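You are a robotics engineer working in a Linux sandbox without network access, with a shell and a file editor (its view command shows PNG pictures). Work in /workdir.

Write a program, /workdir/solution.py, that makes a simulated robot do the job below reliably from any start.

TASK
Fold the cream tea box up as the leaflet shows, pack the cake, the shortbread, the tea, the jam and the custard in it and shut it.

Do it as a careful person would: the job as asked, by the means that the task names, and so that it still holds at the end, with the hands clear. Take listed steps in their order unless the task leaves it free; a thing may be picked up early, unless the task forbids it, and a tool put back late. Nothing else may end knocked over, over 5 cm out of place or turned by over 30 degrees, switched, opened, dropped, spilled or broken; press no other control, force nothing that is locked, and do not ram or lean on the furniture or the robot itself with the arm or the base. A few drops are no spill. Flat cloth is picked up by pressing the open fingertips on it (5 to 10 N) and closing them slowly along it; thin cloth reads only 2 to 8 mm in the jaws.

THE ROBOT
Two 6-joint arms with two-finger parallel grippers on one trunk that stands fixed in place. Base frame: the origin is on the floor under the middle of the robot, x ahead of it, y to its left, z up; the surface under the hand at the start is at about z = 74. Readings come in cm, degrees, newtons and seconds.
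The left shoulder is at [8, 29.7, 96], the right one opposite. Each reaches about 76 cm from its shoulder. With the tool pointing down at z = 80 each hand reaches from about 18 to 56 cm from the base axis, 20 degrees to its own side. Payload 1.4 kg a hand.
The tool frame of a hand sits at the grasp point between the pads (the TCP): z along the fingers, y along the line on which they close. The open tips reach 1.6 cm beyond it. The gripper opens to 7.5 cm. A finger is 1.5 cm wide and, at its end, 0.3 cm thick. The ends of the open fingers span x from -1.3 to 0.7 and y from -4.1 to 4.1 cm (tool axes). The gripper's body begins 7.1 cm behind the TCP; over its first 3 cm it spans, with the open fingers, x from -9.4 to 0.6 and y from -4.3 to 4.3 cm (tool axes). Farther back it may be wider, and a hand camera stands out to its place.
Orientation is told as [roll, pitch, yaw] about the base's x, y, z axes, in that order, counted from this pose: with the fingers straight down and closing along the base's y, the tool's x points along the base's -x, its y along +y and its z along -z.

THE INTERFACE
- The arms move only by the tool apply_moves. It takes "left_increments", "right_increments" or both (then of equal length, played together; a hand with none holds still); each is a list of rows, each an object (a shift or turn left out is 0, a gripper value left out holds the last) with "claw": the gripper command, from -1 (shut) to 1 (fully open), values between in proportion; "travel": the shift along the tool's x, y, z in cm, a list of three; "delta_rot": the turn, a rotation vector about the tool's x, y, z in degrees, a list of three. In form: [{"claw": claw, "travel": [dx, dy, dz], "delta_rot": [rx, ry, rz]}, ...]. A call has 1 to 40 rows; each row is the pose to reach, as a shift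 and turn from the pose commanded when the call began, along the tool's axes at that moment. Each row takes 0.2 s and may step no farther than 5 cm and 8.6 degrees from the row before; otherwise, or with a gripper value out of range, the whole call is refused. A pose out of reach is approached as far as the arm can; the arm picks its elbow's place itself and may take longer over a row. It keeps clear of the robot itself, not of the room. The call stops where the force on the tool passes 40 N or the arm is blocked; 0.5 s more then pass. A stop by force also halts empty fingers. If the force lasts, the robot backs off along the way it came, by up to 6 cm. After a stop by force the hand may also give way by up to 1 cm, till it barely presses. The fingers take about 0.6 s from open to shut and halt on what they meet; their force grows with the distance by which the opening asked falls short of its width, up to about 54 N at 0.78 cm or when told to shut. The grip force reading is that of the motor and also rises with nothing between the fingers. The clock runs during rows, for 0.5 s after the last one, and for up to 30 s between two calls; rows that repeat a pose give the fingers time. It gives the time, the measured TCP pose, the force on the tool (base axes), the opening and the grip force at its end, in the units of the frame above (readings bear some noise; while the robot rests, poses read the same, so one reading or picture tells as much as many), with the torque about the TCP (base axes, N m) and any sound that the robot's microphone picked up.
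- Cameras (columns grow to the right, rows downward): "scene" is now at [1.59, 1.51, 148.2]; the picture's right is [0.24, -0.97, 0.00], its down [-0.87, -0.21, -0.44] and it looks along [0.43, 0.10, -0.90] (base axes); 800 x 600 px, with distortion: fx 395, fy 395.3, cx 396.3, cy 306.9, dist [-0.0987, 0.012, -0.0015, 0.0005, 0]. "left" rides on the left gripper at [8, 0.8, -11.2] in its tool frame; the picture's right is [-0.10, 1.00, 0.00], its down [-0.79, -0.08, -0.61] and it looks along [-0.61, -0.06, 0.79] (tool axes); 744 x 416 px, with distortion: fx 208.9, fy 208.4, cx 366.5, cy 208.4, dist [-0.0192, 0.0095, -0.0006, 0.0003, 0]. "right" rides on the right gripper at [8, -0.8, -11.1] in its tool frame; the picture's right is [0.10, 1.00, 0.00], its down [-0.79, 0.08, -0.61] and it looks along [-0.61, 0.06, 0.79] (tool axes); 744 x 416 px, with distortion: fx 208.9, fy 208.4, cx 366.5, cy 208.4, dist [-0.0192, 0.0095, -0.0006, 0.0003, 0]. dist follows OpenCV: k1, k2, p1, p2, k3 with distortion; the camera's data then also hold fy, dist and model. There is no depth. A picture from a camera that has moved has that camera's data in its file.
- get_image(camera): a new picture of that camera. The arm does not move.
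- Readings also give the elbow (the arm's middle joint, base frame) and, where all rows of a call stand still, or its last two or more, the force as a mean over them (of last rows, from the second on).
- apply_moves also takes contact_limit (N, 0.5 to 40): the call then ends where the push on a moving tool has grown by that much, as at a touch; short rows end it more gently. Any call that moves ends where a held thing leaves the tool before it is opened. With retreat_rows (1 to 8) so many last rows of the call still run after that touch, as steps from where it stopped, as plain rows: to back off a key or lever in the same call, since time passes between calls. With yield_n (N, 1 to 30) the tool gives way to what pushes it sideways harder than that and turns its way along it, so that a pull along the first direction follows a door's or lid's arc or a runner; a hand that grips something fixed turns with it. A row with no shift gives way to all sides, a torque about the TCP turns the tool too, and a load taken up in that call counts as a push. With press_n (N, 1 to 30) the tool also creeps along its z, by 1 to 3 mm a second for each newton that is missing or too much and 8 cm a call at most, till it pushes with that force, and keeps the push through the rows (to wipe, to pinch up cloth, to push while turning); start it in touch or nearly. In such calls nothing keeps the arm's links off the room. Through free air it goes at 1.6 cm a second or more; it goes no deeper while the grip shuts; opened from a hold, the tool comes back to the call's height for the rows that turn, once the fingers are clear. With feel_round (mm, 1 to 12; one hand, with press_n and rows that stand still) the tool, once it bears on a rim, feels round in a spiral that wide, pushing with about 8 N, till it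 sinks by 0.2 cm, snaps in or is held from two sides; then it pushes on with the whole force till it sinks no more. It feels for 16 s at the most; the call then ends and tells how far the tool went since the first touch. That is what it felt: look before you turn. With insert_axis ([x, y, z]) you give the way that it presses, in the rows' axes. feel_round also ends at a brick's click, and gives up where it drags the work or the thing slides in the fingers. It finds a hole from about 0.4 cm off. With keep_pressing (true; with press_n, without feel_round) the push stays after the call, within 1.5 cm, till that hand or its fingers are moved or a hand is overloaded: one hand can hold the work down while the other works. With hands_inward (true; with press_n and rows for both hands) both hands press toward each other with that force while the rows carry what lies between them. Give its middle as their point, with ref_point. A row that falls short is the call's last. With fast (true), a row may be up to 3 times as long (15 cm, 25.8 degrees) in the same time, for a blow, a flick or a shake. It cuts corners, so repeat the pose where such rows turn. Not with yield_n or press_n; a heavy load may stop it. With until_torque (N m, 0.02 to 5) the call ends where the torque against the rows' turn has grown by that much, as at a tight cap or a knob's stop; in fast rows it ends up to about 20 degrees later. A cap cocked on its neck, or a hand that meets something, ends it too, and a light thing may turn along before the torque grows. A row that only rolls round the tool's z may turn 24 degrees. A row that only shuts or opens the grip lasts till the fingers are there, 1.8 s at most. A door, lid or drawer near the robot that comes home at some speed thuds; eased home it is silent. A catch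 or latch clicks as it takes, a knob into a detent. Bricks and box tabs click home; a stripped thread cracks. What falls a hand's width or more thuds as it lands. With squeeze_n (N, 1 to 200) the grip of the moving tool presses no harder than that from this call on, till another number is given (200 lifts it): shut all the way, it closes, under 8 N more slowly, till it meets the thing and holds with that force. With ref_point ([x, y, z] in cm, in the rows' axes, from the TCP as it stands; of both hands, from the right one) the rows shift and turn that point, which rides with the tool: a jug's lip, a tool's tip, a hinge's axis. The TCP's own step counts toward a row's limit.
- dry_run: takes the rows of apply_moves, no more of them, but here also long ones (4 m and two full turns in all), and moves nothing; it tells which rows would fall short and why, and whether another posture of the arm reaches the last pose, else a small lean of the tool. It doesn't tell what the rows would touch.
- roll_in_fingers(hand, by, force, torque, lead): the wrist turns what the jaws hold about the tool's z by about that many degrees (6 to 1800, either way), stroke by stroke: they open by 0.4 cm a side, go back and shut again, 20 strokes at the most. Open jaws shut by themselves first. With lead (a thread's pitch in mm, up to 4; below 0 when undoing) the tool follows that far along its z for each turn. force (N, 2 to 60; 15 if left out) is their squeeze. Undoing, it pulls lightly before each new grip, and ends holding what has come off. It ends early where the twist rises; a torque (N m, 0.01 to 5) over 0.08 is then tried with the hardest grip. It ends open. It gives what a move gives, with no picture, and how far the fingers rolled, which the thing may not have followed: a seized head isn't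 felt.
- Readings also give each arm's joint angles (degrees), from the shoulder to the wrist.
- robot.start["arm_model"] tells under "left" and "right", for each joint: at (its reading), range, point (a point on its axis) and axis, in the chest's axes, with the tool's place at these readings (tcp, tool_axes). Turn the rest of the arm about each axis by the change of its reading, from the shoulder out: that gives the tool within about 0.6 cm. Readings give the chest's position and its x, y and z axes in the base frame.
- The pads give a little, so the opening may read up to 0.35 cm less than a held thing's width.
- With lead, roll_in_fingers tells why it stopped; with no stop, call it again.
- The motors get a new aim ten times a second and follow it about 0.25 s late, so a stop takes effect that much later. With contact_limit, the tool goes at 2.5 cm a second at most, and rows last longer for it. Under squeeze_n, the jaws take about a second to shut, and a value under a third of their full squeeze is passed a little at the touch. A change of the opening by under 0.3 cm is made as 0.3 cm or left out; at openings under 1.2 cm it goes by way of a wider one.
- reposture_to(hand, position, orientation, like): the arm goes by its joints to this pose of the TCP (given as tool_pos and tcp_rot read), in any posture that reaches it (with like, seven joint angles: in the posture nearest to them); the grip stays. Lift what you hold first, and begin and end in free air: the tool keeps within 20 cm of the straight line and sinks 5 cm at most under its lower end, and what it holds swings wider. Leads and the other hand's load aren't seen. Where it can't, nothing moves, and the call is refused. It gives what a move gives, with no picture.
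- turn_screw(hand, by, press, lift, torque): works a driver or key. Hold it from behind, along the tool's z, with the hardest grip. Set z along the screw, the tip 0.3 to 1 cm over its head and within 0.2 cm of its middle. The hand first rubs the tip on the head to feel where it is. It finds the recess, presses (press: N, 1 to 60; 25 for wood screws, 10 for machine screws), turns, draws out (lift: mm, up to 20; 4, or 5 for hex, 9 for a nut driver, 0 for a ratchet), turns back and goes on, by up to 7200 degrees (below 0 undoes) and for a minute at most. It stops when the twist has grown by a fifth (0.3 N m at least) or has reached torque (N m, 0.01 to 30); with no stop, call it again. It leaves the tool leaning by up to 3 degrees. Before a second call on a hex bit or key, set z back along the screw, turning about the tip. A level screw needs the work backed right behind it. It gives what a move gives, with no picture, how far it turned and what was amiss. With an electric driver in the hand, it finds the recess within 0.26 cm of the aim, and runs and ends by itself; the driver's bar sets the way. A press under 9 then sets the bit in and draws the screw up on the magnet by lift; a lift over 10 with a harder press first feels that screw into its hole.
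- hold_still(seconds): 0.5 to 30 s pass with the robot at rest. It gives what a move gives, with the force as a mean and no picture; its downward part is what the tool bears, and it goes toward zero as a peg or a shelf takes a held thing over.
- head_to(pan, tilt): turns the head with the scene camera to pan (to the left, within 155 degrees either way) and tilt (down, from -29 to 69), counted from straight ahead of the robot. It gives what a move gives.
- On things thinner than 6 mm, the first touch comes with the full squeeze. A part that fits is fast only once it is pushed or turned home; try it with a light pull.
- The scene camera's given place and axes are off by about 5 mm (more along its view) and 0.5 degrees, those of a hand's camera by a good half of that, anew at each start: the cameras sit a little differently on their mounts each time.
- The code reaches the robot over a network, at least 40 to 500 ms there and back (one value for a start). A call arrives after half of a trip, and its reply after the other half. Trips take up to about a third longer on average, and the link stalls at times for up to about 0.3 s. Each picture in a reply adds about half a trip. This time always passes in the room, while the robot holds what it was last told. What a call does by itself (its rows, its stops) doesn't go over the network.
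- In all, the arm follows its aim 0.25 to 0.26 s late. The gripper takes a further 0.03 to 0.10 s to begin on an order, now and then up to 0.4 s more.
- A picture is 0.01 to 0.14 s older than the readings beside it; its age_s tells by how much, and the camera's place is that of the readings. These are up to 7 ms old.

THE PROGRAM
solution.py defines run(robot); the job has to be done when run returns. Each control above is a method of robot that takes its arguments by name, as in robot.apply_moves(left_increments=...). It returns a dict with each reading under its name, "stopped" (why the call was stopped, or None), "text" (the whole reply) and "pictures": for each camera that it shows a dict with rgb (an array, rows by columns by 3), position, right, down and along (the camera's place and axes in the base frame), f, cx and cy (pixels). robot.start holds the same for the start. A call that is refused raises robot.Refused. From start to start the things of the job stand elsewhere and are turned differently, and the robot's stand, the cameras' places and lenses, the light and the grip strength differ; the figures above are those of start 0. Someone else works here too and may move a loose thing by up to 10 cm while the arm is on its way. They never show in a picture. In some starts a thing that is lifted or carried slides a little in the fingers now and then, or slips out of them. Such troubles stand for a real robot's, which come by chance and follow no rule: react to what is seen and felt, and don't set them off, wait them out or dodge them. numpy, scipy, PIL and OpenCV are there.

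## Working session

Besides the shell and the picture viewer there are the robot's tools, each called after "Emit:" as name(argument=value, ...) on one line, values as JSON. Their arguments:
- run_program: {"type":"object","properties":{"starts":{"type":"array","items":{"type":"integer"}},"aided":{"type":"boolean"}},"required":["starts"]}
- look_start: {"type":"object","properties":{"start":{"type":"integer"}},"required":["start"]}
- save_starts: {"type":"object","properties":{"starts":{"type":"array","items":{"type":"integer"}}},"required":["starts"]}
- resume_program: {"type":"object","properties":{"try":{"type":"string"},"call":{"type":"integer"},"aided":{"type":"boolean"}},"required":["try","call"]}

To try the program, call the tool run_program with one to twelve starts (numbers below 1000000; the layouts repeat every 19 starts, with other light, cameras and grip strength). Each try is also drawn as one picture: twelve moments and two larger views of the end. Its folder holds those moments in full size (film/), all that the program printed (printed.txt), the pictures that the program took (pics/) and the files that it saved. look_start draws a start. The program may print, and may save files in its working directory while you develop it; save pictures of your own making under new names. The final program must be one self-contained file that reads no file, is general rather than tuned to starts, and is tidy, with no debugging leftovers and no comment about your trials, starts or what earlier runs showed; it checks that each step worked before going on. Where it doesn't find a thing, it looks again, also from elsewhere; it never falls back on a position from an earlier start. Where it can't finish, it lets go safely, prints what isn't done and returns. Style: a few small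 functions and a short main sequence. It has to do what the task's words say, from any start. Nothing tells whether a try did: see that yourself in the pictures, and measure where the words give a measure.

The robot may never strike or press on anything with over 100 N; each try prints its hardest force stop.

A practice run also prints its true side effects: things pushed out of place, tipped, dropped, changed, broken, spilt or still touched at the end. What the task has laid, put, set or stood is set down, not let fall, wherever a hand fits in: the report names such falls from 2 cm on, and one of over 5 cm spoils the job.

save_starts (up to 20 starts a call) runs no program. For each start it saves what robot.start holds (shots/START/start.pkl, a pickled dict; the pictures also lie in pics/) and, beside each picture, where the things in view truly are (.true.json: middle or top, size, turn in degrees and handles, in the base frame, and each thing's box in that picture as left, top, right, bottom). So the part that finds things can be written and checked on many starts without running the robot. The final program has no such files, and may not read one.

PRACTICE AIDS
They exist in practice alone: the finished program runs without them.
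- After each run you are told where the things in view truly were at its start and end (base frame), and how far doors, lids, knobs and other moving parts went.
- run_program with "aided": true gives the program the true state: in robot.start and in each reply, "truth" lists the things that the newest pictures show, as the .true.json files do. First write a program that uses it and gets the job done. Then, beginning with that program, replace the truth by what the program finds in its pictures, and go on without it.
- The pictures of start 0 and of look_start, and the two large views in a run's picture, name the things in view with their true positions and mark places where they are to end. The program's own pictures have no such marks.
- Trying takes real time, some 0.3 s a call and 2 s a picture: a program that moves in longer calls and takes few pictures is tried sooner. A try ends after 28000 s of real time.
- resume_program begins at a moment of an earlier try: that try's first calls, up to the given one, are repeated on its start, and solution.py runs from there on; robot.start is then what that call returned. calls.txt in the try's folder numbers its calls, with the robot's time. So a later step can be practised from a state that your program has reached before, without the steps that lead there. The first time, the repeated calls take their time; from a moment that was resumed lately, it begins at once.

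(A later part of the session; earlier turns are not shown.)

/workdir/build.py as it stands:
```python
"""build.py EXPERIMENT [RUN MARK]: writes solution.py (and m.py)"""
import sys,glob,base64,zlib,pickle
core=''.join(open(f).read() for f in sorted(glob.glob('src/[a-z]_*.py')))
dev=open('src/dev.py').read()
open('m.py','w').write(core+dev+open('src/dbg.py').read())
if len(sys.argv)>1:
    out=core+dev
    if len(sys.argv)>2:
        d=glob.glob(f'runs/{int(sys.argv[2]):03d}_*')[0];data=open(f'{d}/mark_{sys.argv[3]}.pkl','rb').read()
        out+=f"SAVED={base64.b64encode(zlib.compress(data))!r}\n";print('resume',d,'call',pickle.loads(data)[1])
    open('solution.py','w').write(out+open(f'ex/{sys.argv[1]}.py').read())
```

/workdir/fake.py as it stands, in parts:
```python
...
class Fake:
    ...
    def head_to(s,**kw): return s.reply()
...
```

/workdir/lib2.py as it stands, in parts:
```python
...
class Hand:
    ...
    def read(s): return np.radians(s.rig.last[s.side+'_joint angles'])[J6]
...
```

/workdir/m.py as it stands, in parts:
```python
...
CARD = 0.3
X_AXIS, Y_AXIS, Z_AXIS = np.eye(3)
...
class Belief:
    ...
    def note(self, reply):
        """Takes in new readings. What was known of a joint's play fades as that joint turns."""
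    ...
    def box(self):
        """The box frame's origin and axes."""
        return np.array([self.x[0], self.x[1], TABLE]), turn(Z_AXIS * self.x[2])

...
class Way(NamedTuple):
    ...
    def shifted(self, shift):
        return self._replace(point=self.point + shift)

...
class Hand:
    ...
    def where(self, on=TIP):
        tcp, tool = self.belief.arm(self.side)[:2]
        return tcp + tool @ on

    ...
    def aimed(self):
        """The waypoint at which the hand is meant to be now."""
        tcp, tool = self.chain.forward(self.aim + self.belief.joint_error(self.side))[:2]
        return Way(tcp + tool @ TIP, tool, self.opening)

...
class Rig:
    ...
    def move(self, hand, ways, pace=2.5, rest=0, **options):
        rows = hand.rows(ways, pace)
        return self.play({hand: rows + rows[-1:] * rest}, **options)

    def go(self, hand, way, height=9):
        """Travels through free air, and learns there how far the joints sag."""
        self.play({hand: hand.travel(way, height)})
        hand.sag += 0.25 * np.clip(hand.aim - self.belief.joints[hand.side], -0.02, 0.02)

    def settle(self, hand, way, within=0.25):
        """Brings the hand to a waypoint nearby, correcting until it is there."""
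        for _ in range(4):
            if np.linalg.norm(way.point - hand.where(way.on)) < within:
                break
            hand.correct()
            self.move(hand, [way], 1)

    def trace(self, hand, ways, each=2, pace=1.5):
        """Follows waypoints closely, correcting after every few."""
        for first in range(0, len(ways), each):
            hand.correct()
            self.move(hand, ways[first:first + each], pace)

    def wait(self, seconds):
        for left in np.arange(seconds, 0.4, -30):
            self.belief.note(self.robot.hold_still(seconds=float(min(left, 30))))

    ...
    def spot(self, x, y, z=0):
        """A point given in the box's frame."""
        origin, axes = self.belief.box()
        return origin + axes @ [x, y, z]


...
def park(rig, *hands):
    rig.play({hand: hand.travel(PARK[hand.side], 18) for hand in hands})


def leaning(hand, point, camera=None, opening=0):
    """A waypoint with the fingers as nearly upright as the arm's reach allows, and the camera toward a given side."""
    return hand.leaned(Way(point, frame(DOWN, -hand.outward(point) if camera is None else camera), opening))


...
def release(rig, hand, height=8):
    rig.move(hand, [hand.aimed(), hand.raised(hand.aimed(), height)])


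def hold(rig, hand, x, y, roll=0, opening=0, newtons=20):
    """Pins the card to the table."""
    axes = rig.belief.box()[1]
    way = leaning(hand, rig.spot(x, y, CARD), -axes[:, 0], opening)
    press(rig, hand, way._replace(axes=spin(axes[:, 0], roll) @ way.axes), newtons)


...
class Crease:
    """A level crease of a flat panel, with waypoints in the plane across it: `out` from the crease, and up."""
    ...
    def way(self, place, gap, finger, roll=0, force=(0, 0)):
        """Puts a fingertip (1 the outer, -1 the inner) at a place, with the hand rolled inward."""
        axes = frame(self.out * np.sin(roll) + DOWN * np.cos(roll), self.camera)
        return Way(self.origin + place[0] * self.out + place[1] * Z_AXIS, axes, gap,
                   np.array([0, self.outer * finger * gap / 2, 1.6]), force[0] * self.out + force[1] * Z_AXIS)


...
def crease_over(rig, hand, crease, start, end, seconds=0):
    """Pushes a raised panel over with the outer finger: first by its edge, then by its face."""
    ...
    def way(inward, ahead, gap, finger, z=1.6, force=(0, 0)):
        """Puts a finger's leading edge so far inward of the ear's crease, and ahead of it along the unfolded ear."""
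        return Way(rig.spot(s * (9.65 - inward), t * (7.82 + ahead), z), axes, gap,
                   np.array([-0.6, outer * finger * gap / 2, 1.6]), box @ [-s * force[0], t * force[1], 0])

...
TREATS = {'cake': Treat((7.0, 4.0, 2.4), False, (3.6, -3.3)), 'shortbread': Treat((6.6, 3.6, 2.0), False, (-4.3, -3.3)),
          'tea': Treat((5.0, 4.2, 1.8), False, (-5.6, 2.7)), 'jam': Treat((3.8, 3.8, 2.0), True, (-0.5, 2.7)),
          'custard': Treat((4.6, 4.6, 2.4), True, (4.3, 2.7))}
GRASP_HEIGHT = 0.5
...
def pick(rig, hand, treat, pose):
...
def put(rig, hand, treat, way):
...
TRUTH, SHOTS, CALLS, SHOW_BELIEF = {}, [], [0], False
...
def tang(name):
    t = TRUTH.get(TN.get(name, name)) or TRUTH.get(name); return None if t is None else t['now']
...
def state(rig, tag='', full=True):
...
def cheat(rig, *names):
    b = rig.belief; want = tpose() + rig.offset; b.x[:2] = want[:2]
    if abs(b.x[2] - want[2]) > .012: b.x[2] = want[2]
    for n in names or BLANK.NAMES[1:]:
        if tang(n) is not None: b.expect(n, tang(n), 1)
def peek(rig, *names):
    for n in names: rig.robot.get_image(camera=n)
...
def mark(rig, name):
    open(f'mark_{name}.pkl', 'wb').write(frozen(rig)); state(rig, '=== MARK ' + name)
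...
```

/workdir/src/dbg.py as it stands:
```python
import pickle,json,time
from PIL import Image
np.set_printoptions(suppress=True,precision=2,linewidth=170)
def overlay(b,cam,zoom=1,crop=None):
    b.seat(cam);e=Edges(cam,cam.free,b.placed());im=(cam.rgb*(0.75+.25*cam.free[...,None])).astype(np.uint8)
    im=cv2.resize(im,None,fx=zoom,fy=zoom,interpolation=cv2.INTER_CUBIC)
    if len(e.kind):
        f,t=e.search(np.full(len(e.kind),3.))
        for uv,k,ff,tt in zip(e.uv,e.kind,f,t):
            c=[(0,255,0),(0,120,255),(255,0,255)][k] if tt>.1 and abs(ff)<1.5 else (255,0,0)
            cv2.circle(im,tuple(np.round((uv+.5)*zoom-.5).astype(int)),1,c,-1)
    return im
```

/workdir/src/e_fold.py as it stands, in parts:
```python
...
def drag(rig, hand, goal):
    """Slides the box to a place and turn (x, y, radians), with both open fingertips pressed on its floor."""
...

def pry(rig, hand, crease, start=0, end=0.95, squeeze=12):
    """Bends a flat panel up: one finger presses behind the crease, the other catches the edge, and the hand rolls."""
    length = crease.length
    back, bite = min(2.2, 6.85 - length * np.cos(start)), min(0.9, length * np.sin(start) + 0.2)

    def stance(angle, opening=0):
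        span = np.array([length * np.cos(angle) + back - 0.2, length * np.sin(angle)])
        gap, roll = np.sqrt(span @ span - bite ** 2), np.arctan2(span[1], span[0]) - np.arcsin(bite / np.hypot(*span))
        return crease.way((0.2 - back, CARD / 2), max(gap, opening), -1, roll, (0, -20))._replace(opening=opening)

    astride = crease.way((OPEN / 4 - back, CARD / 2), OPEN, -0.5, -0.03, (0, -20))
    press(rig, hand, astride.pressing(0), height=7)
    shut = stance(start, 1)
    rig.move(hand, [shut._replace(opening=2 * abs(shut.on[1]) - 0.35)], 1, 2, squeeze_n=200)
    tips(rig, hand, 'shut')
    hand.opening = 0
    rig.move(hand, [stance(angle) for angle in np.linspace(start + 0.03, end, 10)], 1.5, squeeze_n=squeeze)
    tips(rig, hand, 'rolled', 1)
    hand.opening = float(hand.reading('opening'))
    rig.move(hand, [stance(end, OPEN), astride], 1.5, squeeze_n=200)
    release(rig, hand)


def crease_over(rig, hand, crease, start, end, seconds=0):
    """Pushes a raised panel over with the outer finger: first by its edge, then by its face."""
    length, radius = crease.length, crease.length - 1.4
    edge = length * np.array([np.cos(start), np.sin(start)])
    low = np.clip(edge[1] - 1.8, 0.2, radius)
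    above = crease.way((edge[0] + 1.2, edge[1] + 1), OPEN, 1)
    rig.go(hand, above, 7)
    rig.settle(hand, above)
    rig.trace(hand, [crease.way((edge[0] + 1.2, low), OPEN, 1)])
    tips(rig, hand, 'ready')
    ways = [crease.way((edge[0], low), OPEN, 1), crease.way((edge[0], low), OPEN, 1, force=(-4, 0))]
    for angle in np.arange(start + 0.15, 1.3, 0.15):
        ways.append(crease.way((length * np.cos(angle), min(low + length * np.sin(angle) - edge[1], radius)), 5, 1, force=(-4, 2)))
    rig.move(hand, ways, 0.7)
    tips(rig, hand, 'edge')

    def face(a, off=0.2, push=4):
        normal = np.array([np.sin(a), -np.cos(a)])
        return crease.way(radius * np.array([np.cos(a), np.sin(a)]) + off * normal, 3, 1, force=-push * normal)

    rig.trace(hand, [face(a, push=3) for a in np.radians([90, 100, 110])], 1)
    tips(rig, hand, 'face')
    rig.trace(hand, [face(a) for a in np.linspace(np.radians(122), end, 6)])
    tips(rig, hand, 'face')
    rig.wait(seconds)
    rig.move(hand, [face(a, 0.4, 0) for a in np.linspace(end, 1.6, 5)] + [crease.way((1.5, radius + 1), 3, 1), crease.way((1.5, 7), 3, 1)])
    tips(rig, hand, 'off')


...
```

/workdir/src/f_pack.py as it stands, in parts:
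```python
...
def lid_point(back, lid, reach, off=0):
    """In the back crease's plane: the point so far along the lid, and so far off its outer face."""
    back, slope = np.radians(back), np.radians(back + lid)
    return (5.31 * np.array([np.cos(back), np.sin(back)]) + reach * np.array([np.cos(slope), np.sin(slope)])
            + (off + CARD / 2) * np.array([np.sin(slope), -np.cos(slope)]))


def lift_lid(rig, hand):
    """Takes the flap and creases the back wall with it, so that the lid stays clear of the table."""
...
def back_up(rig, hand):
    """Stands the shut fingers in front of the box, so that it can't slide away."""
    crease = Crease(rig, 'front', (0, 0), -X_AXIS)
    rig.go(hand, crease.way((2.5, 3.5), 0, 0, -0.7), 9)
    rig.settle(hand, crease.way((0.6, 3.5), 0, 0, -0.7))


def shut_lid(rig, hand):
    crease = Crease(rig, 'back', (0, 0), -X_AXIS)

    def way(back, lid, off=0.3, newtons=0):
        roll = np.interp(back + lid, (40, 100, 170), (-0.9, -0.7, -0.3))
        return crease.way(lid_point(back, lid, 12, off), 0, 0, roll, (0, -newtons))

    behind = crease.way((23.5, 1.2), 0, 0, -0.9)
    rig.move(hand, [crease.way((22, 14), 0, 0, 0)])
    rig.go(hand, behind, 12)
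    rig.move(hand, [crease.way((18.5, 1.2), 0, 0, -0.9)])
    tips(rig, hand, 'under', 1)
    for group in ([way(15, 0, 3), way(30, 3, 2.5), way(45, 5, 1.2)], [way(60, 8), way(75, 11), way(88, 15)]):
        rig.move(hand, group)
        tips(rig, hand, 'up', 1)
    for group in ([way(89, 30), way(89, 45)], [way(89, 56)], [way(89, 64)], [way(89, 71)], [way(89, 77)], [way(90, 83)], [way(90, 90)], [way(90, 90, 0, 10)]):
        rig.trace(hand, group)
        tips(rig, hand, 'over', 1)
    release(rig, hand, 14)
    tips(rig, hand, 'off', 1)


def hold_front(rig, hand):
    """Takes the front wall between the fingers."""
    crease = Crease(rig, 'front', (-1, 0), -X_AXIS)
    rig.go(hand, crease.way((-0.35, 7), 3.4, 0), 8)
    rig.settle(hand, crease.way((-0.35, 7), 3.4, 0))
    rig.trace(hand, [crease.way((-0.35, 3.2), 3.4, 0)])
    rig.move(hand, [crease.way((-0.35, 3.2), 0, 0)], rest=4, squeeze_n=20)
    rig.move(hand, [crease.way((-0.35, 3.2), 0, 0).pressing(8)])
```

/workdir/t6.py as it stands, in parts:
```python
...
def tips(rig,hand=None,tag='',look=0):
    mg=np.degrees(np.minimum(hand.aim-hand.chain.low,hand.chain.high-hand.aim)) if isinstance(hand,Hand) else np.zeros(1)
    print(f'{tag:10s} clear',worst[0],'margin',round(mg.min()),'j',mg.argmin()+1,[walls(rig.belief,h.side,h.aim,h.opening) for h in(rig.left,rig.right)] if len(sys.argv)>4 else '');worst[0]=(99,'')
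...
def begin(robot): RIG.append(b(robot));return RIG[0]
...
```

View /workdir/runs/055_start9/film.png

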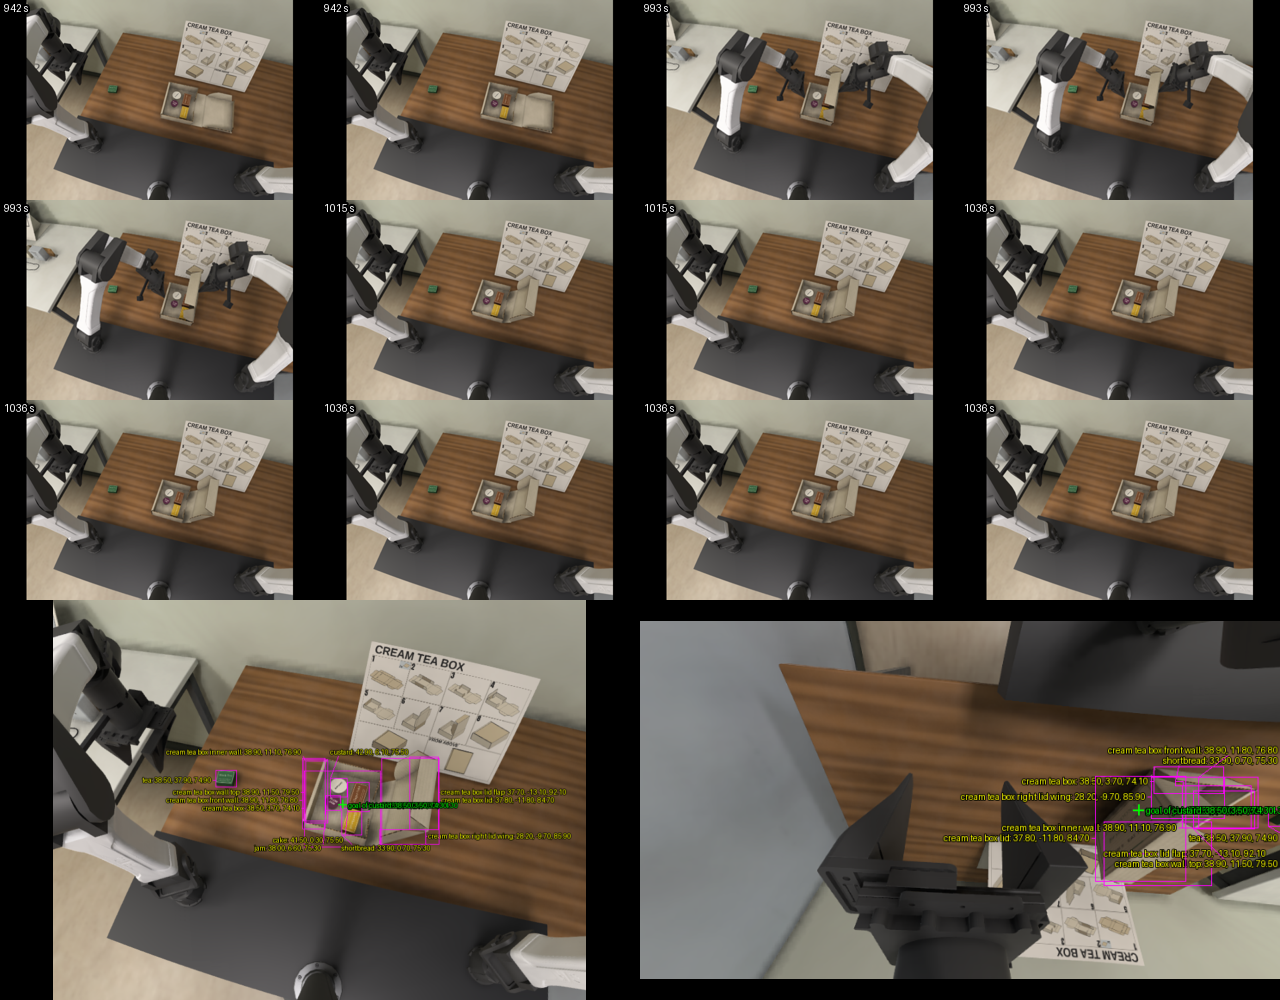

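```bash
cd /workdir; cat > ex/e15.py <<'E'
def run(robot):
    rig = begin(robot); L, R = rig.left, rig.right
    cheat(rig)
    for name in ('right wing', 'left wing'):
        crease_over(rig, R, Crease(rig, name, (0, -24.5), -Y_AXIS), np.radians(72), np.radians(172), 15); peek(rig, 'right'); cheat(rig); state(rig, name)
    mark(rig, 'wings')
    release(rig, L, 9); hold(rig, L, -2.5, 0, -20)
    lift_lid(rig, R)
    release(rig, L, 9); peek(rig, 'left'); cheat(rig); state(rig)
    back_up(rig, L); tips(rig, L, 'stop')
    mark(rig, 'backed')
    shut_lid(rig, R)
    rig.move(L, [L.aimed().shifted(3 * Y_AXIS)])
    park(rig, R, L); peek(rig, 'scene'); state(rig); rig.wait(20); peek(rig, 'scene')
    mark(rig, 'shut')
E
python3 - <<'E'
import re
s=open('src/f_pack.py').read()
s=s.replace("""        rig.trace(hand, group)
        tips(rig, hand, 'over', 1)
""","""        rig.trace(hand, group)
        tips(rig, hand, 'over', 1)
        if np.linalg.norm(hand.where() - hand.aimed().point) > 3:
            break
""")
open('src/f_pack.py','w').write(s)
E
python3 build.py; python3 t6.py e15 49 wings | tail -40; python3 build.py e15 49 wings
```

```text
ready      clear (np.float64(-2.1), 'L.r2-R.j5') margin 41 j 3 
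edge       clear (np.float64(-3.0), 'L.f2-R.j5') margin 44 j 3 
face       clear (np.float64(-2.8), 'L.r2-R.j5') margin 44 j 3 
face       clear (np.float64(-4.1), 'L.f2-R.j5') margin 47 j 6 
off        clear (np.float64(-3.6), 'L.f2-R.j5') margin 42 j 3 
ready      clear (np.float64(-2.0), 'L.r2-R.j5') margin 39 j 4 
edge       clear (np.float64(-1.9), 'L.r2-R.j5') margin 41 j 4 
face       clear (np.float64(-1.8), 'L.r2-R.j5') margin 40 j 4 
face       clear (np.float64(-2.1), 'L.r2-R.j5') margin 43 j 6 
off        clear (np.float64(-2.0), 'L.r2-R.j5') margin 30 j 4 
wings      clear (99, '') margin 0 j 1 
flap       clear (np.float64(-0.4), 'left-table') margin 44 j 4 
lifted     clear (np.float64(7.7), 'L.j4-R.body') margin 3 j 4 
let go     clear (np.float64(7.2), 'L.j4-R.j5') margin 13 j 4 
stop       clear (np.float64(6.9), 'L.j5-R.j5') margin 50 j 5 
backed     clear (99, '') margin 0 j 1 
under      clear (99, '') margin 35 j 4 
up         clear (99, '') margin 31 j 4 
up         clear (np.float64(16.3), 'L.body-R.f1') margin 41 j 4 
over       clear (np.float64(10.4), 'L.body-R.f1') margin 39 j 4 
over       clear (np.float64(8.5), 'L.r2-R.f1') margin 39 j 4 
over       clear (np.float64(7.7), 'L.r2-R.f1') margin 38 j 4 
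over       clear (np.float64(6.8), 'L.r2-R.f1') margin 37 j 4 
over       clear (np.float64(6.3), 'L.f2-R.f1') margin 37 j 4 
over       clear (np.float64(5.2), 'L.body-R.r1') margin 37 j 4 
over       clear (np.float64(4.9), 'L.body-R.body') margin 40 j 4 
over       clear (np.float64(4.8), 'L.body-R.r1') margin 40 j 4 
off        clear (np.float64(4.8), 'L.body-R.r1') margin 25 j 4 
shut       clear (np.float64(8.1), 'L.body-R.f1') margin 0 j 1 
robot s 149.00000000000074 cpu 3.633650302886963
resume runs/049_start9 call 375
```

Emit:
resume_program(try="049_start9", call=375, aided=true)

```text
start 9: the program ran to its end; ended at 938 s after 77 calls; force stops 0; side effects: none; picture: runs/056_start9/film.png
truly, at the start (base frame, cm): cream tea box middle [39.3, -10.7, 74.1], turned 177.0 degrees; cake middle [24.3, 31.7, 75.2], turned 40.0 degrees; cream tea box inside top [39.3, -10.8, 74.3], turned 177.0 degrees; shortbread middle [30.7, 14.3, 75.0], turned -126.0 degrees; tea middle [47.9, 35.7, 74.9], turned -82.0 degrees; jam middle [53.3, 17.2, 75.0], turned -121.0 degrees; custard middle [43.6, 19.3, 75.2], turned 138.0 degrees; cream tea box right front ear middle [27.6, 0.7, 74.1], turned to -0.0 degrees (shut 90.0, open 0.0); cream tea box right side middle [27.0, -10.0, 74.1], turned to 0.0 degrees (shut 90.0, open 0.0); cream tea box front wall middle [39.9, 0.1, 74.1], turned to -0.0 degrees (shut 90.0, open 0.0); cream tea box wall top middle [40.1, 3.1, 74.1], turned to -0.0 degrees (shut 90.0, open 0.0); cream tea box right back ear middle [26.4, -20.7, 74.1], turned to 0.0 degrees (shut 90.0, open 0.0); cream tea box inner wall middle [40.2, 6.1, 74.1], turned to -0.0 degrees (shut 90.0, open 0.0); cream tea box back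 wall middle [38.7, -21.5, 74.1], turned to -0.0 degrees (shut 90.0, open 0.0); cream tea box left front ear middle [52.2, -0.6, 74.1], turned to -0.0 degrees (shut 90.0, open 0.0); cream tea box left side middle [51.6, -11.4, 74.1], turned to 0.0 degrees (shut 90.0, open 0.0)
truly, at the end (base frame, cm): cream tea box middle [38.2, 3.5, 82.3], turned -174.0 degrees; cake middle [24.3, 31.7, 75.2], turned 40.0 degrees; cream tea box inside top [38.2, 3.6, 82.5], turned -174.0 degrees; shortbread middle [30.7, 14.3, 75.0], turned -126.0 degrees; tea middle [47.9, 35.7, 74.9], turned -82.0 degrees; jam middle [53.3, 17.2, 75.0], turned -121.0 degrees; custard middle [43.6, 19.3, 75.2], turned 138.0 degrees; cream tea box lid flap middle [37.1, 13.8, 107.9], turned to 100.7 degrees (shut 90.0, open 0.0); cream tea box right lid wing middle [28.6, 9.8, 101.7], turned to 98.5 degrees (shut 90.0, open 0.0); cream tea box lid middle [37.6, 8.8, 102.2], turned to 0.6 degrees (shut 90.0, open 0.0); cream tea box left lid wing middle [46.4, 11.8, 101.7], turned to 92.8 degrees (shut 90.0, open 0.0); cream tea box right back ear middle [31.2, 5.4, 89.9], turned to 94.3 degrees (shut 90.0, open 0.0); cream tea box back wall middle [38.1, 4.5, 92.9], turned to 25.0 degrees (shut 90.0, open 0.0); cream tea box right side middle [28.3, 5.1, 82.3], turned to 89.2 degrees (shut 90.0, open 0.0); cream tea box left back ear middle [44.6, 6.8, 90.0], turned to 93.4 degrees (shut 90.0, open 0.0)
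truly, parts that move: cream tea box right front ear turns from 90 (shut) to 0 (open) degrees: -0 at the start, -0 to 91 on the way, 89.6 at the end; cream tea box right side turns from 90 (shut) to 0 (open) degrees: 0 at the start, 0 to 89.3 on the way, 89.2 at the end; cream tea box front wall turns from 90 (shut) to 0 (open) degrees: -0 at the start, -0 to 90.7 on the way, 89.5 at the end; cream tea box wall top turns from 90 (shut) to 0 (open) degrees: -0 at the start, -0 to 90.1 on the way, 88.6 at the end; cream tea box right back ear turns from 90 (shut) to 0 (open) degrees: 0 at the start, 0 to 94.3 on the way, 94.3 at the end; cream tea box inner wall turns from 90 (shut) to 0 (open) degrees: -0 at the start, -0 to 90.6 on the way, 90.6 at the end; cream tea box back wall turns from 90 (shut) to 0 (open) degrees: -0 at the start, -0 to 53.7 on the way, 25 at the end; cream tea box left front ear turns from 90 (shut) to 0 (open) degrees: -0 at the start, -0 to -0 on the way, -0 at the end
.8] F [ 0.7 -0.4 -2.5] w 0.46 11.5  | 413 [38.1 -0.9 -1. ] err [0.7 0.9 0.5] back:54 lid:12 flap:54
let go r aim [ -0.  -24.1  12.5] tips [  0.5 -22.6  11.7] [  0.5 -25.1  13.3] F [-0.2 -0.7 -2.3] w 2.99 0.0  | 415 back:18 lid:-0 flap:101
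 | 417 [38.1 -1.  -1. ] err [0.6 0.8 0.5] front:90 top:90 inner:89 back:18? flap:101 LS:89? LFE:90? LBE:93? LW:93 RS:89 RFE:90 RBE:94 RW:99
stop l aim [-0.   8.7  3.7] tips [0.  8.7 3.6] F [ 2.3 -0.4 -0.6] w 0.0 38.6  | 421
=== MARK backed | 421 [38.1 -1.  -1. ] err [0.6 0.8 0.5] front:90 top:90 inner:89 back:18? flap:101 LS:89 LFE:90? LBE:93? LW:93 RS:89 RFE:90 RBE:94? RW:99
under r aim [  0.  -26.6   1.4] tips [ -0.1 -26.5   1.2] F [ 3.7 -2.5 -2.7] w 0.0 39.2  | 425
up r aim [ -0.  -20.7  12.2] tips [  0.5 -20.9  12.2] F [ 4.5 -2.9 -1.8] w 0.0 39.5  | 427 TILT 2 z 74.5 lid:5
up r aim [-0.  -6.1 17.3] tips [ 0.  -5.8 17.7] F [-5.6 -2.   0.5] w 0.0 39.3  | 429 [37.9 -1.  -1. ] err [0.8 0.8 0.5] TILT 51 z 81.7 back:30 lid:-1
over r aim [-0.  -0.2 14.4] tips [ 0.5 -1.4 14.8] F [-5.  -7.6  2.5] w 0.0 39.6  | 431 [38.   1.5  0. ] err [ 0.7 -1.7 -0.5] TILT 61 z 82.1 back:27
over r aim [-0.   1.3 12.7] tips [ 1.   0.2 14. ] F [ -4.  -13.    9.5] w 0.0 39.4  | 433 [38.4  2.9  2. ] err [ 0.3 -3.1 -2.5] TILT 62 z 81.3
over r aim [-0.   2.2 11.3] tips [-0.9  3.7 10.2] F [-5.5 -3.9 -0.3] w 0.0 38.9  | 435 [38.3  3.3  7. ] err [ 0.4 -3.5 -7.5] TILT 88 z 82.3 lid:1
over r aim [-0.   2.9 10. ] tips [0.1 3.7 9.6] F [-5.9 -4.  -0.6] w 0.0 39.5  | 437 [38.3  3.5  7. ] err [ 0.4 -3.7 -7.5] TILT 90 z 82.4
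over r aim [-0.   3.3  8.8] tips [-0.4  3.5  8.5] F [-4.6 -4.5  0.4] w 0.0 39.2  | 439 TILT 89 z 82.3
over r aim [-0.   3.7  7.4] tips [0.1 3.9 7.7] F [-5.5 -4.7  1.3] w 0.0 39.3  | 441 [38.2  3.8  7. ] err [ 0.5 -4.  -7.5] TILT 92 z 82.4
over r aim [-0.   3.8  5.9] tips [-0.   4.7  7.7] F [ 1.8 -0.8 10.4] w 0.0 38.8  | 443 [38.2  4.   7. ] err [ 0.5 -4.2 -7.5] TILT 93 z 82.5
over r aim [-0.   3.8  5.6] tips [-0.1  4.1  7.3] F [-0.3 -5.6 24. ] w 0.0 39.0  | 445 [38.3  3.6  7. ] err [ 0.4 -3.8 -7.5] TILT 91 z 82.3
off r aim [-0.   3.8 14. ] tips [ 0.6  3.6 12.2] F [-0.2 -0.3 -2.3] w 0.0 39.4  | 447 TILT 90 z 82.3
 | 450 [38.2  3.5  6. ] err [ 0.5 -3.7 -6.5] TILT 89 z 82.3 front:90? top:89? inner:91? back:25 flap:101 LS:89? LFE:90? LBE:93 LW:93 RS:89 RFE:90? RBE:94 RW:98
=== MARK shut | 452 [38.2  3.5  6. ] err [ 0.5 -3.7 -6.5] TILT 89 z 82.3 front:90? top:89? inner:91? back:25 flap:101 LS:89? LFE:90? LBE:93 LW:93 RS:89 RFE:90? RBE:94 RW:98
```

```bash
cd /workdir; cat > ex/e16.py <<'E'
def run(robot):
    rig = begin(robot); L, R = rig.left, rig.right
    cheat(rig)
    release(rig, L, 9); hold(rig, L, -2.5, 0, -20)
    lift_lid(rig, R)
    release(rig, L, 9); park(rig, R); rig.belief.note(rig.robot.head_to(pan=14., tilt=64.))
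    for name, treat in TREATS.items():
        t = TRUTH[name]; pose = np.r_[t['centre'][:2] + rig.offset[:2], np.radians(t['yaw'])]
        pick(rig, L, treat, pose)
        put(rig, L, treat, leaning(L, rig.spot(*treat.berth, CARD + GRASP_HEIGHT), -rig.belief.box()[1][:, 0]))
    peek(rig, 'left'); cheat(rig); state(rig)
    rig.go(R, Crease(rig, 'back', (0, 0), -X_AXIS).way((22, 16), 0, 0, 0), 16)
    back_up(rig, L); tips(rig, L, 'stop')
    mark(rig, 'backed')
    shut_lid(rig, R)
    rig.move(L, [L.aimed().shifted(3 * Y_AXIS)])
    park(rig, R, L); peek(rig, 'scene'); state(rig); rig.wait(20); peek(rig, 'scene')
    mark(rig, 'shut')
E
python3 build.py e16 56 wings
```

```text
resume runs/056_start9 call 403
```

Emit:
resume_program(try="056_start9", call=403, aided=true)

```text
start 9: the program ran to its end; ended at 1075 s after 131 calls; force stops 0; side effects: none; picture: runs/057_start9/film.png
truly, at the start (base frame, cm): cream tea box middle [39.3, -10.7, 74.1], turned 177.0 degrees; cake middle [24.3, 31.7, 75.2], turned 40.0 degrees; cream tea box inside top [39.3, -10.8, 74.3], turned 177.0 degrees; shortbread middle [30.7, 14.3, 75.0], turned -126.0 degrees; tea middle [47.9, 35.7, 74.9], turned -82.0 degrees; jam middle [53.3, 17.2, 75.0], turned -121.0 degrees; custard middle [43.6, 19.3, 75.2], turned 138.0 degrees; cream tea box right front ear middle [27.6, 0.7, 74.1], turned to -0.0 degrees (shut 90.0, open 0.0); cream tea box right side middle [27.0, -10.0, 74.1], turned to 0.0 degrees (shut 90.0, open 0.0); cream tea box front wall middle [39.9, 0.1, 74.1], turned to -0.0 degrees (shut 90.0, open 0.0); cream tea box wall top middle [40.1, 3.1, 74.1], turned to -0.0 degrees (shut 90.0, open 0.0); cream tea box right back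 ear middle [26.4, -20.7, 74.1], turned to 0.0 degrees (shut 90.0, open 0.0); cream tea box inner wall middle [40.2, 6.1, 74.1], turned to -0.0 degrees (shut 90.0, open 0.0); cream tea box back wall middle [38.7, -21.5, 74.1], turned to -0.0 degrees (shut 90.0, open 0.0); cream tea box left front ear middle [52.2, -0.6, 74.1], turned to -0.0 degrees (shut 90.0, open 0.0); cream tea box left side middle [51.6, -11.4, 74.1], turned to 0.0 degrees (shut 90.0, open 0.0)
truly, at the end (base frame, cm): cream tea box middle [38.0, -0.7, 74.1], turned 178.0 degrees; cake middle [41.3, -3.8, 75.5], turned -3.0 degrees; cream tea box inside top [38.0, -0.8, 74.3], turned 178.0 degrees; shortbread middle [33.5, -3.4, 75.3], turned 177.0 degrees; tea middle [38.5, 37.9, 74.9], turned -81.0 degrees; jam middle [37.6, 2.4, 75.3], turned -108.0 degrees; custard middle [41.9, 2.2, 75.5], turned 152.0 degrees; cream tea box right lid wing middle [28.8, -9.2, 85.9], turned to 98.6 degrees (shut 90.0, open 0.0); cream tea box lid middle [37.6, -11.6, 85.7], turned to 47.4 degrees (shut 90.0, open 0.0); cream tea box lid flap middle [37.7, -8.8, 92.7], turned to 101.0 degrees (shut 90.0, open 0.0); cream tea box wall top middle [38.3, 7.2, 79.5], turned to 90.1 degrees (shut 90.0, open 0.0)
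truly, parts that move: cream tea box right front ear turns from 90 (shut) to 0 (open) degrees: -0 at the start, -0 to 89.6 on the way, 89.6 at the end; cream tea box right side turns from 90 (shut) to 0 (open) degrees: 0 at the start, 0 to 89.8 on the way, 89.8 at the end; cream tea box front wall turns from 90 (shut) to 0 (open) degrees: -0 at the start, -0 to 89.5 on the way, 89.5 at the end; cream tea box wall top turns from 90 (shut) to 0 (open) degrees: -0 at the start, -0 to 90.1 on the way, 90.1 at the end; cream tea box right back ear turns from 90 (shut) to 0 (open) degrees: 0 at the start, 0 to 94.3 on the way, 94.3 at the end; cream tea box inner wall turns from 90 (shut) to 0 (open) degrees: -0 at the start, -0 to 89.2 on the way, 89.2 at the end; cream tea box back wall turns from 90 (shut) to 0 (open) degrees: -0 at the start, -0 to 90.6 on the way, 90.6 at the end; cream tea box left front ear turns from 90 (shut) to 0 (open) degrees: -0 at the start, -0 to -0 on the way, -0 at the end
.8] w 3.56 5.0  | 449
gripped l aim [ 9.4 36.6  0.5] tips [ 9.5 36.5  0.2] F [-0.1 -0.1  1.5] w 0.02 0.1  | 456
down l aim [-5.6  2.7  0.8] tips [-5.5  2.6  0.9] F [-0.8 -0.7  2.2] w 0.02 0.1  | 462
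gripped l aim [15.  18.1  0.5] tips [15.2 20.  -0.1] [14.3 16.4 -0.1] F [-5.5  1.1  1. ] w 3.68 5.6  | 470
down l aim [-0.5  2.7  0.8] tips [-0.4  4.5  0.8] [-0.4  0.8  0.8] F [-1.3  0.6  2.4] w 3.68 5.6  | 478
gripped l aim [ 5.2 20.1  0.5] tips [ 5.9 22.3  0.3] [ 4.9 18.   0.3] F [-1.8 -0.4  3.5] w 4.44 2.9  | 486
down l aim [4.3 2.7 0.8] tips [4.3 5.  0.7] [4.3 0.5 0.7] F [-0.3  0.4  1.9] w 4.44 3.0  | 495
 | 498 [38.1 -1.  -2. ] err [0.6 0.8 0. ] front:90 top:90 inner:89 back:18 flap:100? LS:89 LFE:90? LBE:93 LW:93 RS:89 RFE:90? RBE:94 RW:99?
stop l aim [-0.   8.8  3.7] tips [0.1 8.7 3.6] F [-5.2  0.6  1.2] w 0.0 2.2  | 503
=== MARK backed | 503 [38.1 -1.  -2. ] err [0.6 0.8 0. ] front:90 top:90 inner:89 back:18? flap:100 LS:89 LFE:90? LBE:93 LW:93 RS:89 RFE:90? RBE:94? RW:99
under r aim [  0.  -26.6   1.4] tips [ -0.1 -26.8   1.2] F [ 3.  -2.7 -2.5] w 0.0 38.7  | 507
up r aim [ -0.  -20.7  12.2] tips [  0.3 -20.8  12.1] F [ 3.1 -2.4 -1.6] w 0.0 38.3  | 509 back:42 lid:5
up r aim [-0.  -6.1 17.3] tips [-0.  -5.9 17.5] F [-5.1 -2.4 -0.5] w 0.0 38.2  | 511 [38.1 -0.7 -2. ] err [0.6 0.5 0. ] back:90? lid:9
over r aim [-0.  -0.2 14.4] tips [ 0.3 -0.2 14.6] F [-6.  -3.4 -0.2] w 0.0 38.6  | 513 lid:38
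over r aim [-0.   1.3 12.7] tips [ 0.1  1.5 13. ] F [-4.7 -3.1  0.7] w 0.0 37.9  | 515 lid:50
over r aim [-0.   2.2 11.3] tips [ 0.2  2.6 11.4] F [-4.8 -3.9  0.4] w 0.0 38.4  | 517 lid:59
over r aim [-0.   2.9 10. ] tips [-0.   3.1 10. ] F [-5.  -4.9  0.3] w 0.0 37.9  | 519 lid:66
over r aim [-0.   3.3  8.8] tips [-0.   3.5  8.8] F [-4.9 -3.9  1.1] w 0.0 38.5  | 521 lid:72
over r aim [-0.   3.7  7.4] tips [0.  3.8 7.4] F [-4.4 -4.7  0.4] w 0.0 38.4  | 523 lid:80
over r aim [-0.   3.8  5.9] tips [0.  3.8 5.8] F [ 0.3 -0.1  2.7] w 0.0 38.8  | 525 lid:88
over r aim [-0.   3.8  5.6] tips [-0.1  3.6  4.7] F [ 1.2 -0.4 11.2] w 0.0 38.8  | 527 lid:92 flap:103
off r aim [-0.   3.8 14. ] tips [ 0.1  3.8 13.3] F [-0.5 -0.  -2.3] w 0.0 38.3  | 529 lid:63 flap:101
 | 532 [38.  -0.7 -2. ] err [0.7 0.5 0. ] front:90? top:90 inner:89? back:91? lid:47 flap:101 LS:90? LFE:90? LBE:93? LW:93? RS:90? RFE:90? RBE:94? RW:99
=== MARK shut | 534 [38.  -0.7 -2. ] err [0.7 0.5 0. ] front:90? top:90 inner:89? back:91? lid:47 flap:101 LS:90? LFE:90? LBE:93? LW:93? RS:90? RFE:90? RBE:94? RW:99
```

```bash
cd /workdir; python3 - <<'E'
s=open('src/e_fold.py').read()
s=s.replace("""    rig.trace(hand, [face(a, push=3) for a in np.radians([90, 100, 110])], 1)
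    tips(rig, hand, 'face')
    rig.trace(hand, [face(a) for a in np.linspace(np.radians(122), end, 6)])
    tips(rig, hand, 'face')
""","""    rig.trace(hand, [face(a, push=3) for a in np.radians([90, 100, 110])], 1)
    tips(rig, hand, 'face')
    if end > 2.1:
        rig.trace(hand, [face(a) for a in np.linspace(np.radians(122), end, 6)])
    tips(rig, hand, 'face')
""")
s=s.replace("""

def pry(rig""","""
    def span(self, inner, outer, force=(0, 0)):
        \"\"\"Puts both fingertips at their places.\"\"\"
        gap = np.subtract(outer, inner)
        return self.way(inner, np.hypot(*gap), -1, np.arctan2(gap[1], gap[0]), force)


def pry(rig""",1).replace("Z_AXIS)\n\n\n    def span","Z_AXIS)\n\n    def span")
open('src/e_fold.py','w').write(s)
s=open('src/f_pack.py').read()
a=s.index('def shut_lid');b=s.index('def hold_front')
s=s[:a]+'''def swing_lid(rig, hand):
    """Scoops the lid up and over, till its wings catch behind the ears."""
    crease = Crease(rig, 'back', (0, 0), -X_AXIS)

    def way(back, lid, off=0.3):
        roll = np.interp(back + lid, (40, 100, 160), (-0.9, -0.7, -0.5))
        return crease.way(lid_point(back, lid, np.interp(back + lid, (40, 100), (12, 8.5)), off), 0, 0, roll)

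    behind = crease.way((23.5, 1.2), 0, 0, -0.9)
    rig.go(hand, behind, 16)
    rig.move(hand, [crease.way((18.5, 1.2), 0, 0, -0.9)])
    tips(rig, hand, 'under', 1)
    for group in ([way(15, 0, 3), way(30, 3, 2.5), way(45, 5, 1.2)], [way(60, 8), way(75, 11), way(88, 15)]):
        rig.move(hand, group)
        tips(rig, hand, 'up', 1)
    for group in ([way(89, 30), way(89, 45)], [way(89, 56)], [way(89, 64)], [way(89, 68, 0.1)]):
        rig.trace(hand, group)
        tips(rig, hand, 'over', 1)


def tuck_flap(rig, hand, helper):
    crease, behind = Crease(rig, 'front', (0, 0), -X_AXIS), Crease(rig, 'back', (0, 0), -X_AXIS)

    def cup(lid, flap, off=0, newtons=0):
        corner = lid_point(89, lid, 15.3, -CARD / 2) * [-1, 1] - [16.3, 0]
        slope, fall = np.radians([lid - 1, lid - 1 + flap])
        top = corner + [[np.sin(slope), -np.cos(slope)], [np.cos(slope), np.sin(slope)]] @ np.array([-2, CARD / 2 + off])
        face = corner + [[np.sin(fall), -np.cos(fall)], [np.cos(fall), np.sin(fall)]] @ np.array([2.7, CARD / 2 + off])
        return crease.span(top, face, (-newtons, 0))

    rest = 55
    rig.move(hand, [crease.way((5, 4), 0, 0, -0.7), crease.way((6, 12), 2, 0, -0.5), cup(64, rest, 2)])
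    rig.settle(hand, cup(68, rest, 1.5))
    rig.trace(hand, [cup(69, rest)], 1, 1)
    tips(rig, hand, 'cupped', 1); peek(rig, 'scene', 'right'); state(rig)
    rig.move(helper, [helper.aimed().shifted(1.5 * Z_AXIS), behind.way((2.5, 7), 0, 0, -0.5), behind.way((1.5, 4), 0, 0, -0.5)])
    rig.settle(helper, behind.way((1.5, 4), 0, 0, -0.5))
    rig.trace(helper, [behind.way((0.55, 4), 0, 0, -0.5)], 1, 1)
    tips(rig, helper, 'behind', 1)
    mark(rig, 'cupped')
    for lid, flap in ((69, 70), (69, 85), (69, 100), (69, 112), (73, 110), (78, 108)):
        rig.trace(hand, [cup(lid, flap)], 1, 1)
        tips(rig, hand, 'tuck', 1)
    for way in (crease.span((-3.4, 8.2), (1.4, 6.4)), crease.span((-3.2, 6.8), (1.6, 5.0)), crease.span((-3.1, 5.4), (1.7, 3.6))):
        rig.trace(hand, [way], 1, 1)
        tips(rig, hand, 'home', 1)
    release(rig, hand, 12)
    tips(rig, hand, 'off', 1)
    rig.move(helper, [behind.way((3, 8), 0, 0, -0.5)])
    tips(rig, helper, 'off', 1)


'''+s[b:]
open('src/f_pack.py','w').write(s)
E
cat > ex/e17.py <<'E'
def pried(rig, name, along, cam):
    for k in range(5):
        a = tang(name) or 0
        if a > 13: break
        pry(rig, rig.right, Crease(rig, name, along, cam), np.radians(max(a, 0))); peek(rig, 'right'); cheat(rig); state(rig, name)
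def run(robot):
    rig = begin(robot); L, R = rig.left, rig.right
    cheat(rig); release(rig, R, 9); park(rig, R)
    hold(rig, L, -2.5, -4.5, -25)
    pried(rig, 'flap', (-2, 0), -X_AXIS)
    crease_over(rig, R, Crease(rig, 'flap', (-2, 0), -X_AXIS), np.radians(max(15, tang('flap'))), np.radians(110), 0); peek(rig, 'right'); cheat(rig); state(rig)
    release(rig, L, 9); park(rig, R)
    drag(rig, L, np.array([39.3, 1.5, 0])); peek(rig, 'left', 'scene'); cheat(rig)
    mark(rig, 'shifted')
    for name in ('left wing', 'right wing'):
        release(rig, L, 9); hold(rig, L, -2.1, -9.3, -22, newtons=28)
        pried(rig, name, (0, -24), -Y_AXIS)
        release(rig, L, 3); hold(rig, L, -2.1, -9.3, -22, newtons=28)
        crease_over(rig, R, Crease(rig, name, (0, -24.5), -Y_AXIS), np.radians(max(15, tang(name))), np.radians(172), 15); peek(rig, 'right'); cheat(rig); state(rig, name)
    mark(rig, 'wings')
    release(rig, L, 9); hold(rig, L, -2.5, 0, -20)
    lift_lid(rig, R)
    release(rig, L, 9); park(rig, R); rig.belief.note(rig.robot.head_to(pan=14., tilt=64.))
    for name, treat in TREATS.items():
        t = TRUTH[name]; pose = np.r_[t['centre'][:2] + rig.offset[:2], np.radians(t['yaw'])]
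        pick(rig, L, treat, pose)
        put(rig, L, treat, leaning(L, rig.spot(*treat.berth, CARD + GRASP_HEIGHT), -rig.belief.box()[1][:, 0]))
    peek(rig, 'left'); cheat(rig); state(rig)
    back_up(rig, L); tips(rig, L, 'stop')
    mark(rig, 'backed')
    swing_lid(rig, R)
    mark(rig, 'swung')
    tuck_flap(rig, L, R)
    park(rig, R, L); peek(rig, 'scene'); state(rig); rig.wait(20); peek(rig, 'scene')
    mark(rig, 'shut')
E
cat > ex/e18.py <<'E'
def run(robot):
    rig = begin(robot); L, R = rig.left, rig.right
    swing_lid(rig, R)
    mark(rig, 'swung')
    tuck_flap(rig, L, R)
    park(rig, R, L); peek(rig, 'scene'); state(rig); rig.wait(20); peek(rig, 'scene')
    mark(rig, 'shut')
E
python3 build.py; python3 t6.py e18 57 backed | tail -40; python3 build.py e17 46 pressed
```

```text
under      clear (99, '') margin 37 j 4 
up         clear (99, '') margin 35 j 4 
up         clear (np.float64(12.8), 'L.f2-R.f1') margin 49 j 4 
over       clear (np.float64(8.3), 'L.f2-R.f1') margin 50 j 4 
over       clear (np.float64(7.1), 'L.f2-R.f1') margin 51 j 4 
over       clear (np.float64(6.1), 'L.f2-R.f1') margin 51 j 4 
over       clear (np.float64(5.7), 'L.f2-R.f1') margin 51 j 4 
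swung      clear (99, '') margin 0 j 1 
cupped     clear (np.float64(-0.6), 'L.r2-R.body') margin 34 j 4 
behind     clear (np.float64(1.2), 'L.r2-R.r1') margin 59 j 4 
cupped     clear (99, '') margin 0 j 1 
tuck       clear (np.float64(10.5), 'L.r2-R.body') margin 41 j 4 
tuck       clear (np.float64(11.3), 'L.f2-R.body') margin 49 j 4 
tuck       clear (np.float64(11.4), 'L.f2-R.r1') margin 53 j 5 
tuck       clear (np.float64(11.4), 'L.f2-R.r1') margin 45 j 5 
tuck       clear (np.float64(12.0), 'L.f2-R.f1') margin 42 j 5 
tuck       clear (np.float64(12.4), 'L.f2-R.f1') margin 39 j 5 
home       clear (np.float64(10.7), 'L.r2-R.body') margin 48 j 4 
home       clear (np.float64(11.1), 'L.r2-R.body') margin 50 j 4 
home       clear (np.float64(11.4), 'L.r2-R.r1') margin 53 j 4 
off        clear (np.float64(11.4), 'L.r2-R.r1') margin 39 j 4 
off        clear (np.float64(13.6), 'L.f2-R.body') margin 50 j 4 
shut       clear (np.float64(10.9), 'right.f1-beam') margin 0 j 1 
robot s 64.80000000000007 cpu 1.7541546821594238
resume runs/046_start9 call 230
```

```bash
cd /workdir; sed -i 's/(-0.9, -0.7, -0.5))/(-0.9, -0.7, -0.65))/; s/(40, 100), (12, 8.5))/(40, 100), (12, 7.5))/' src/f_pack.py; python3 build.py; python3 t6.py e18 57 backed | sed -n 7,10p; python3 build.py e17 46 pressed
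```

```text
over       clear (np.float64(6.6), 'L.f2-R.f1') margin 55 j 5 
swung      clear (99, '') margin 0 j 1 
cupped     clear (np.float64(2.3), 'L.r2-R.body') margin 34 j 4 
behind     clear (np.float64(3.1), 'L.r2-R.r1') margin 59 j 4 
resume runs/046_start9 call 230
```

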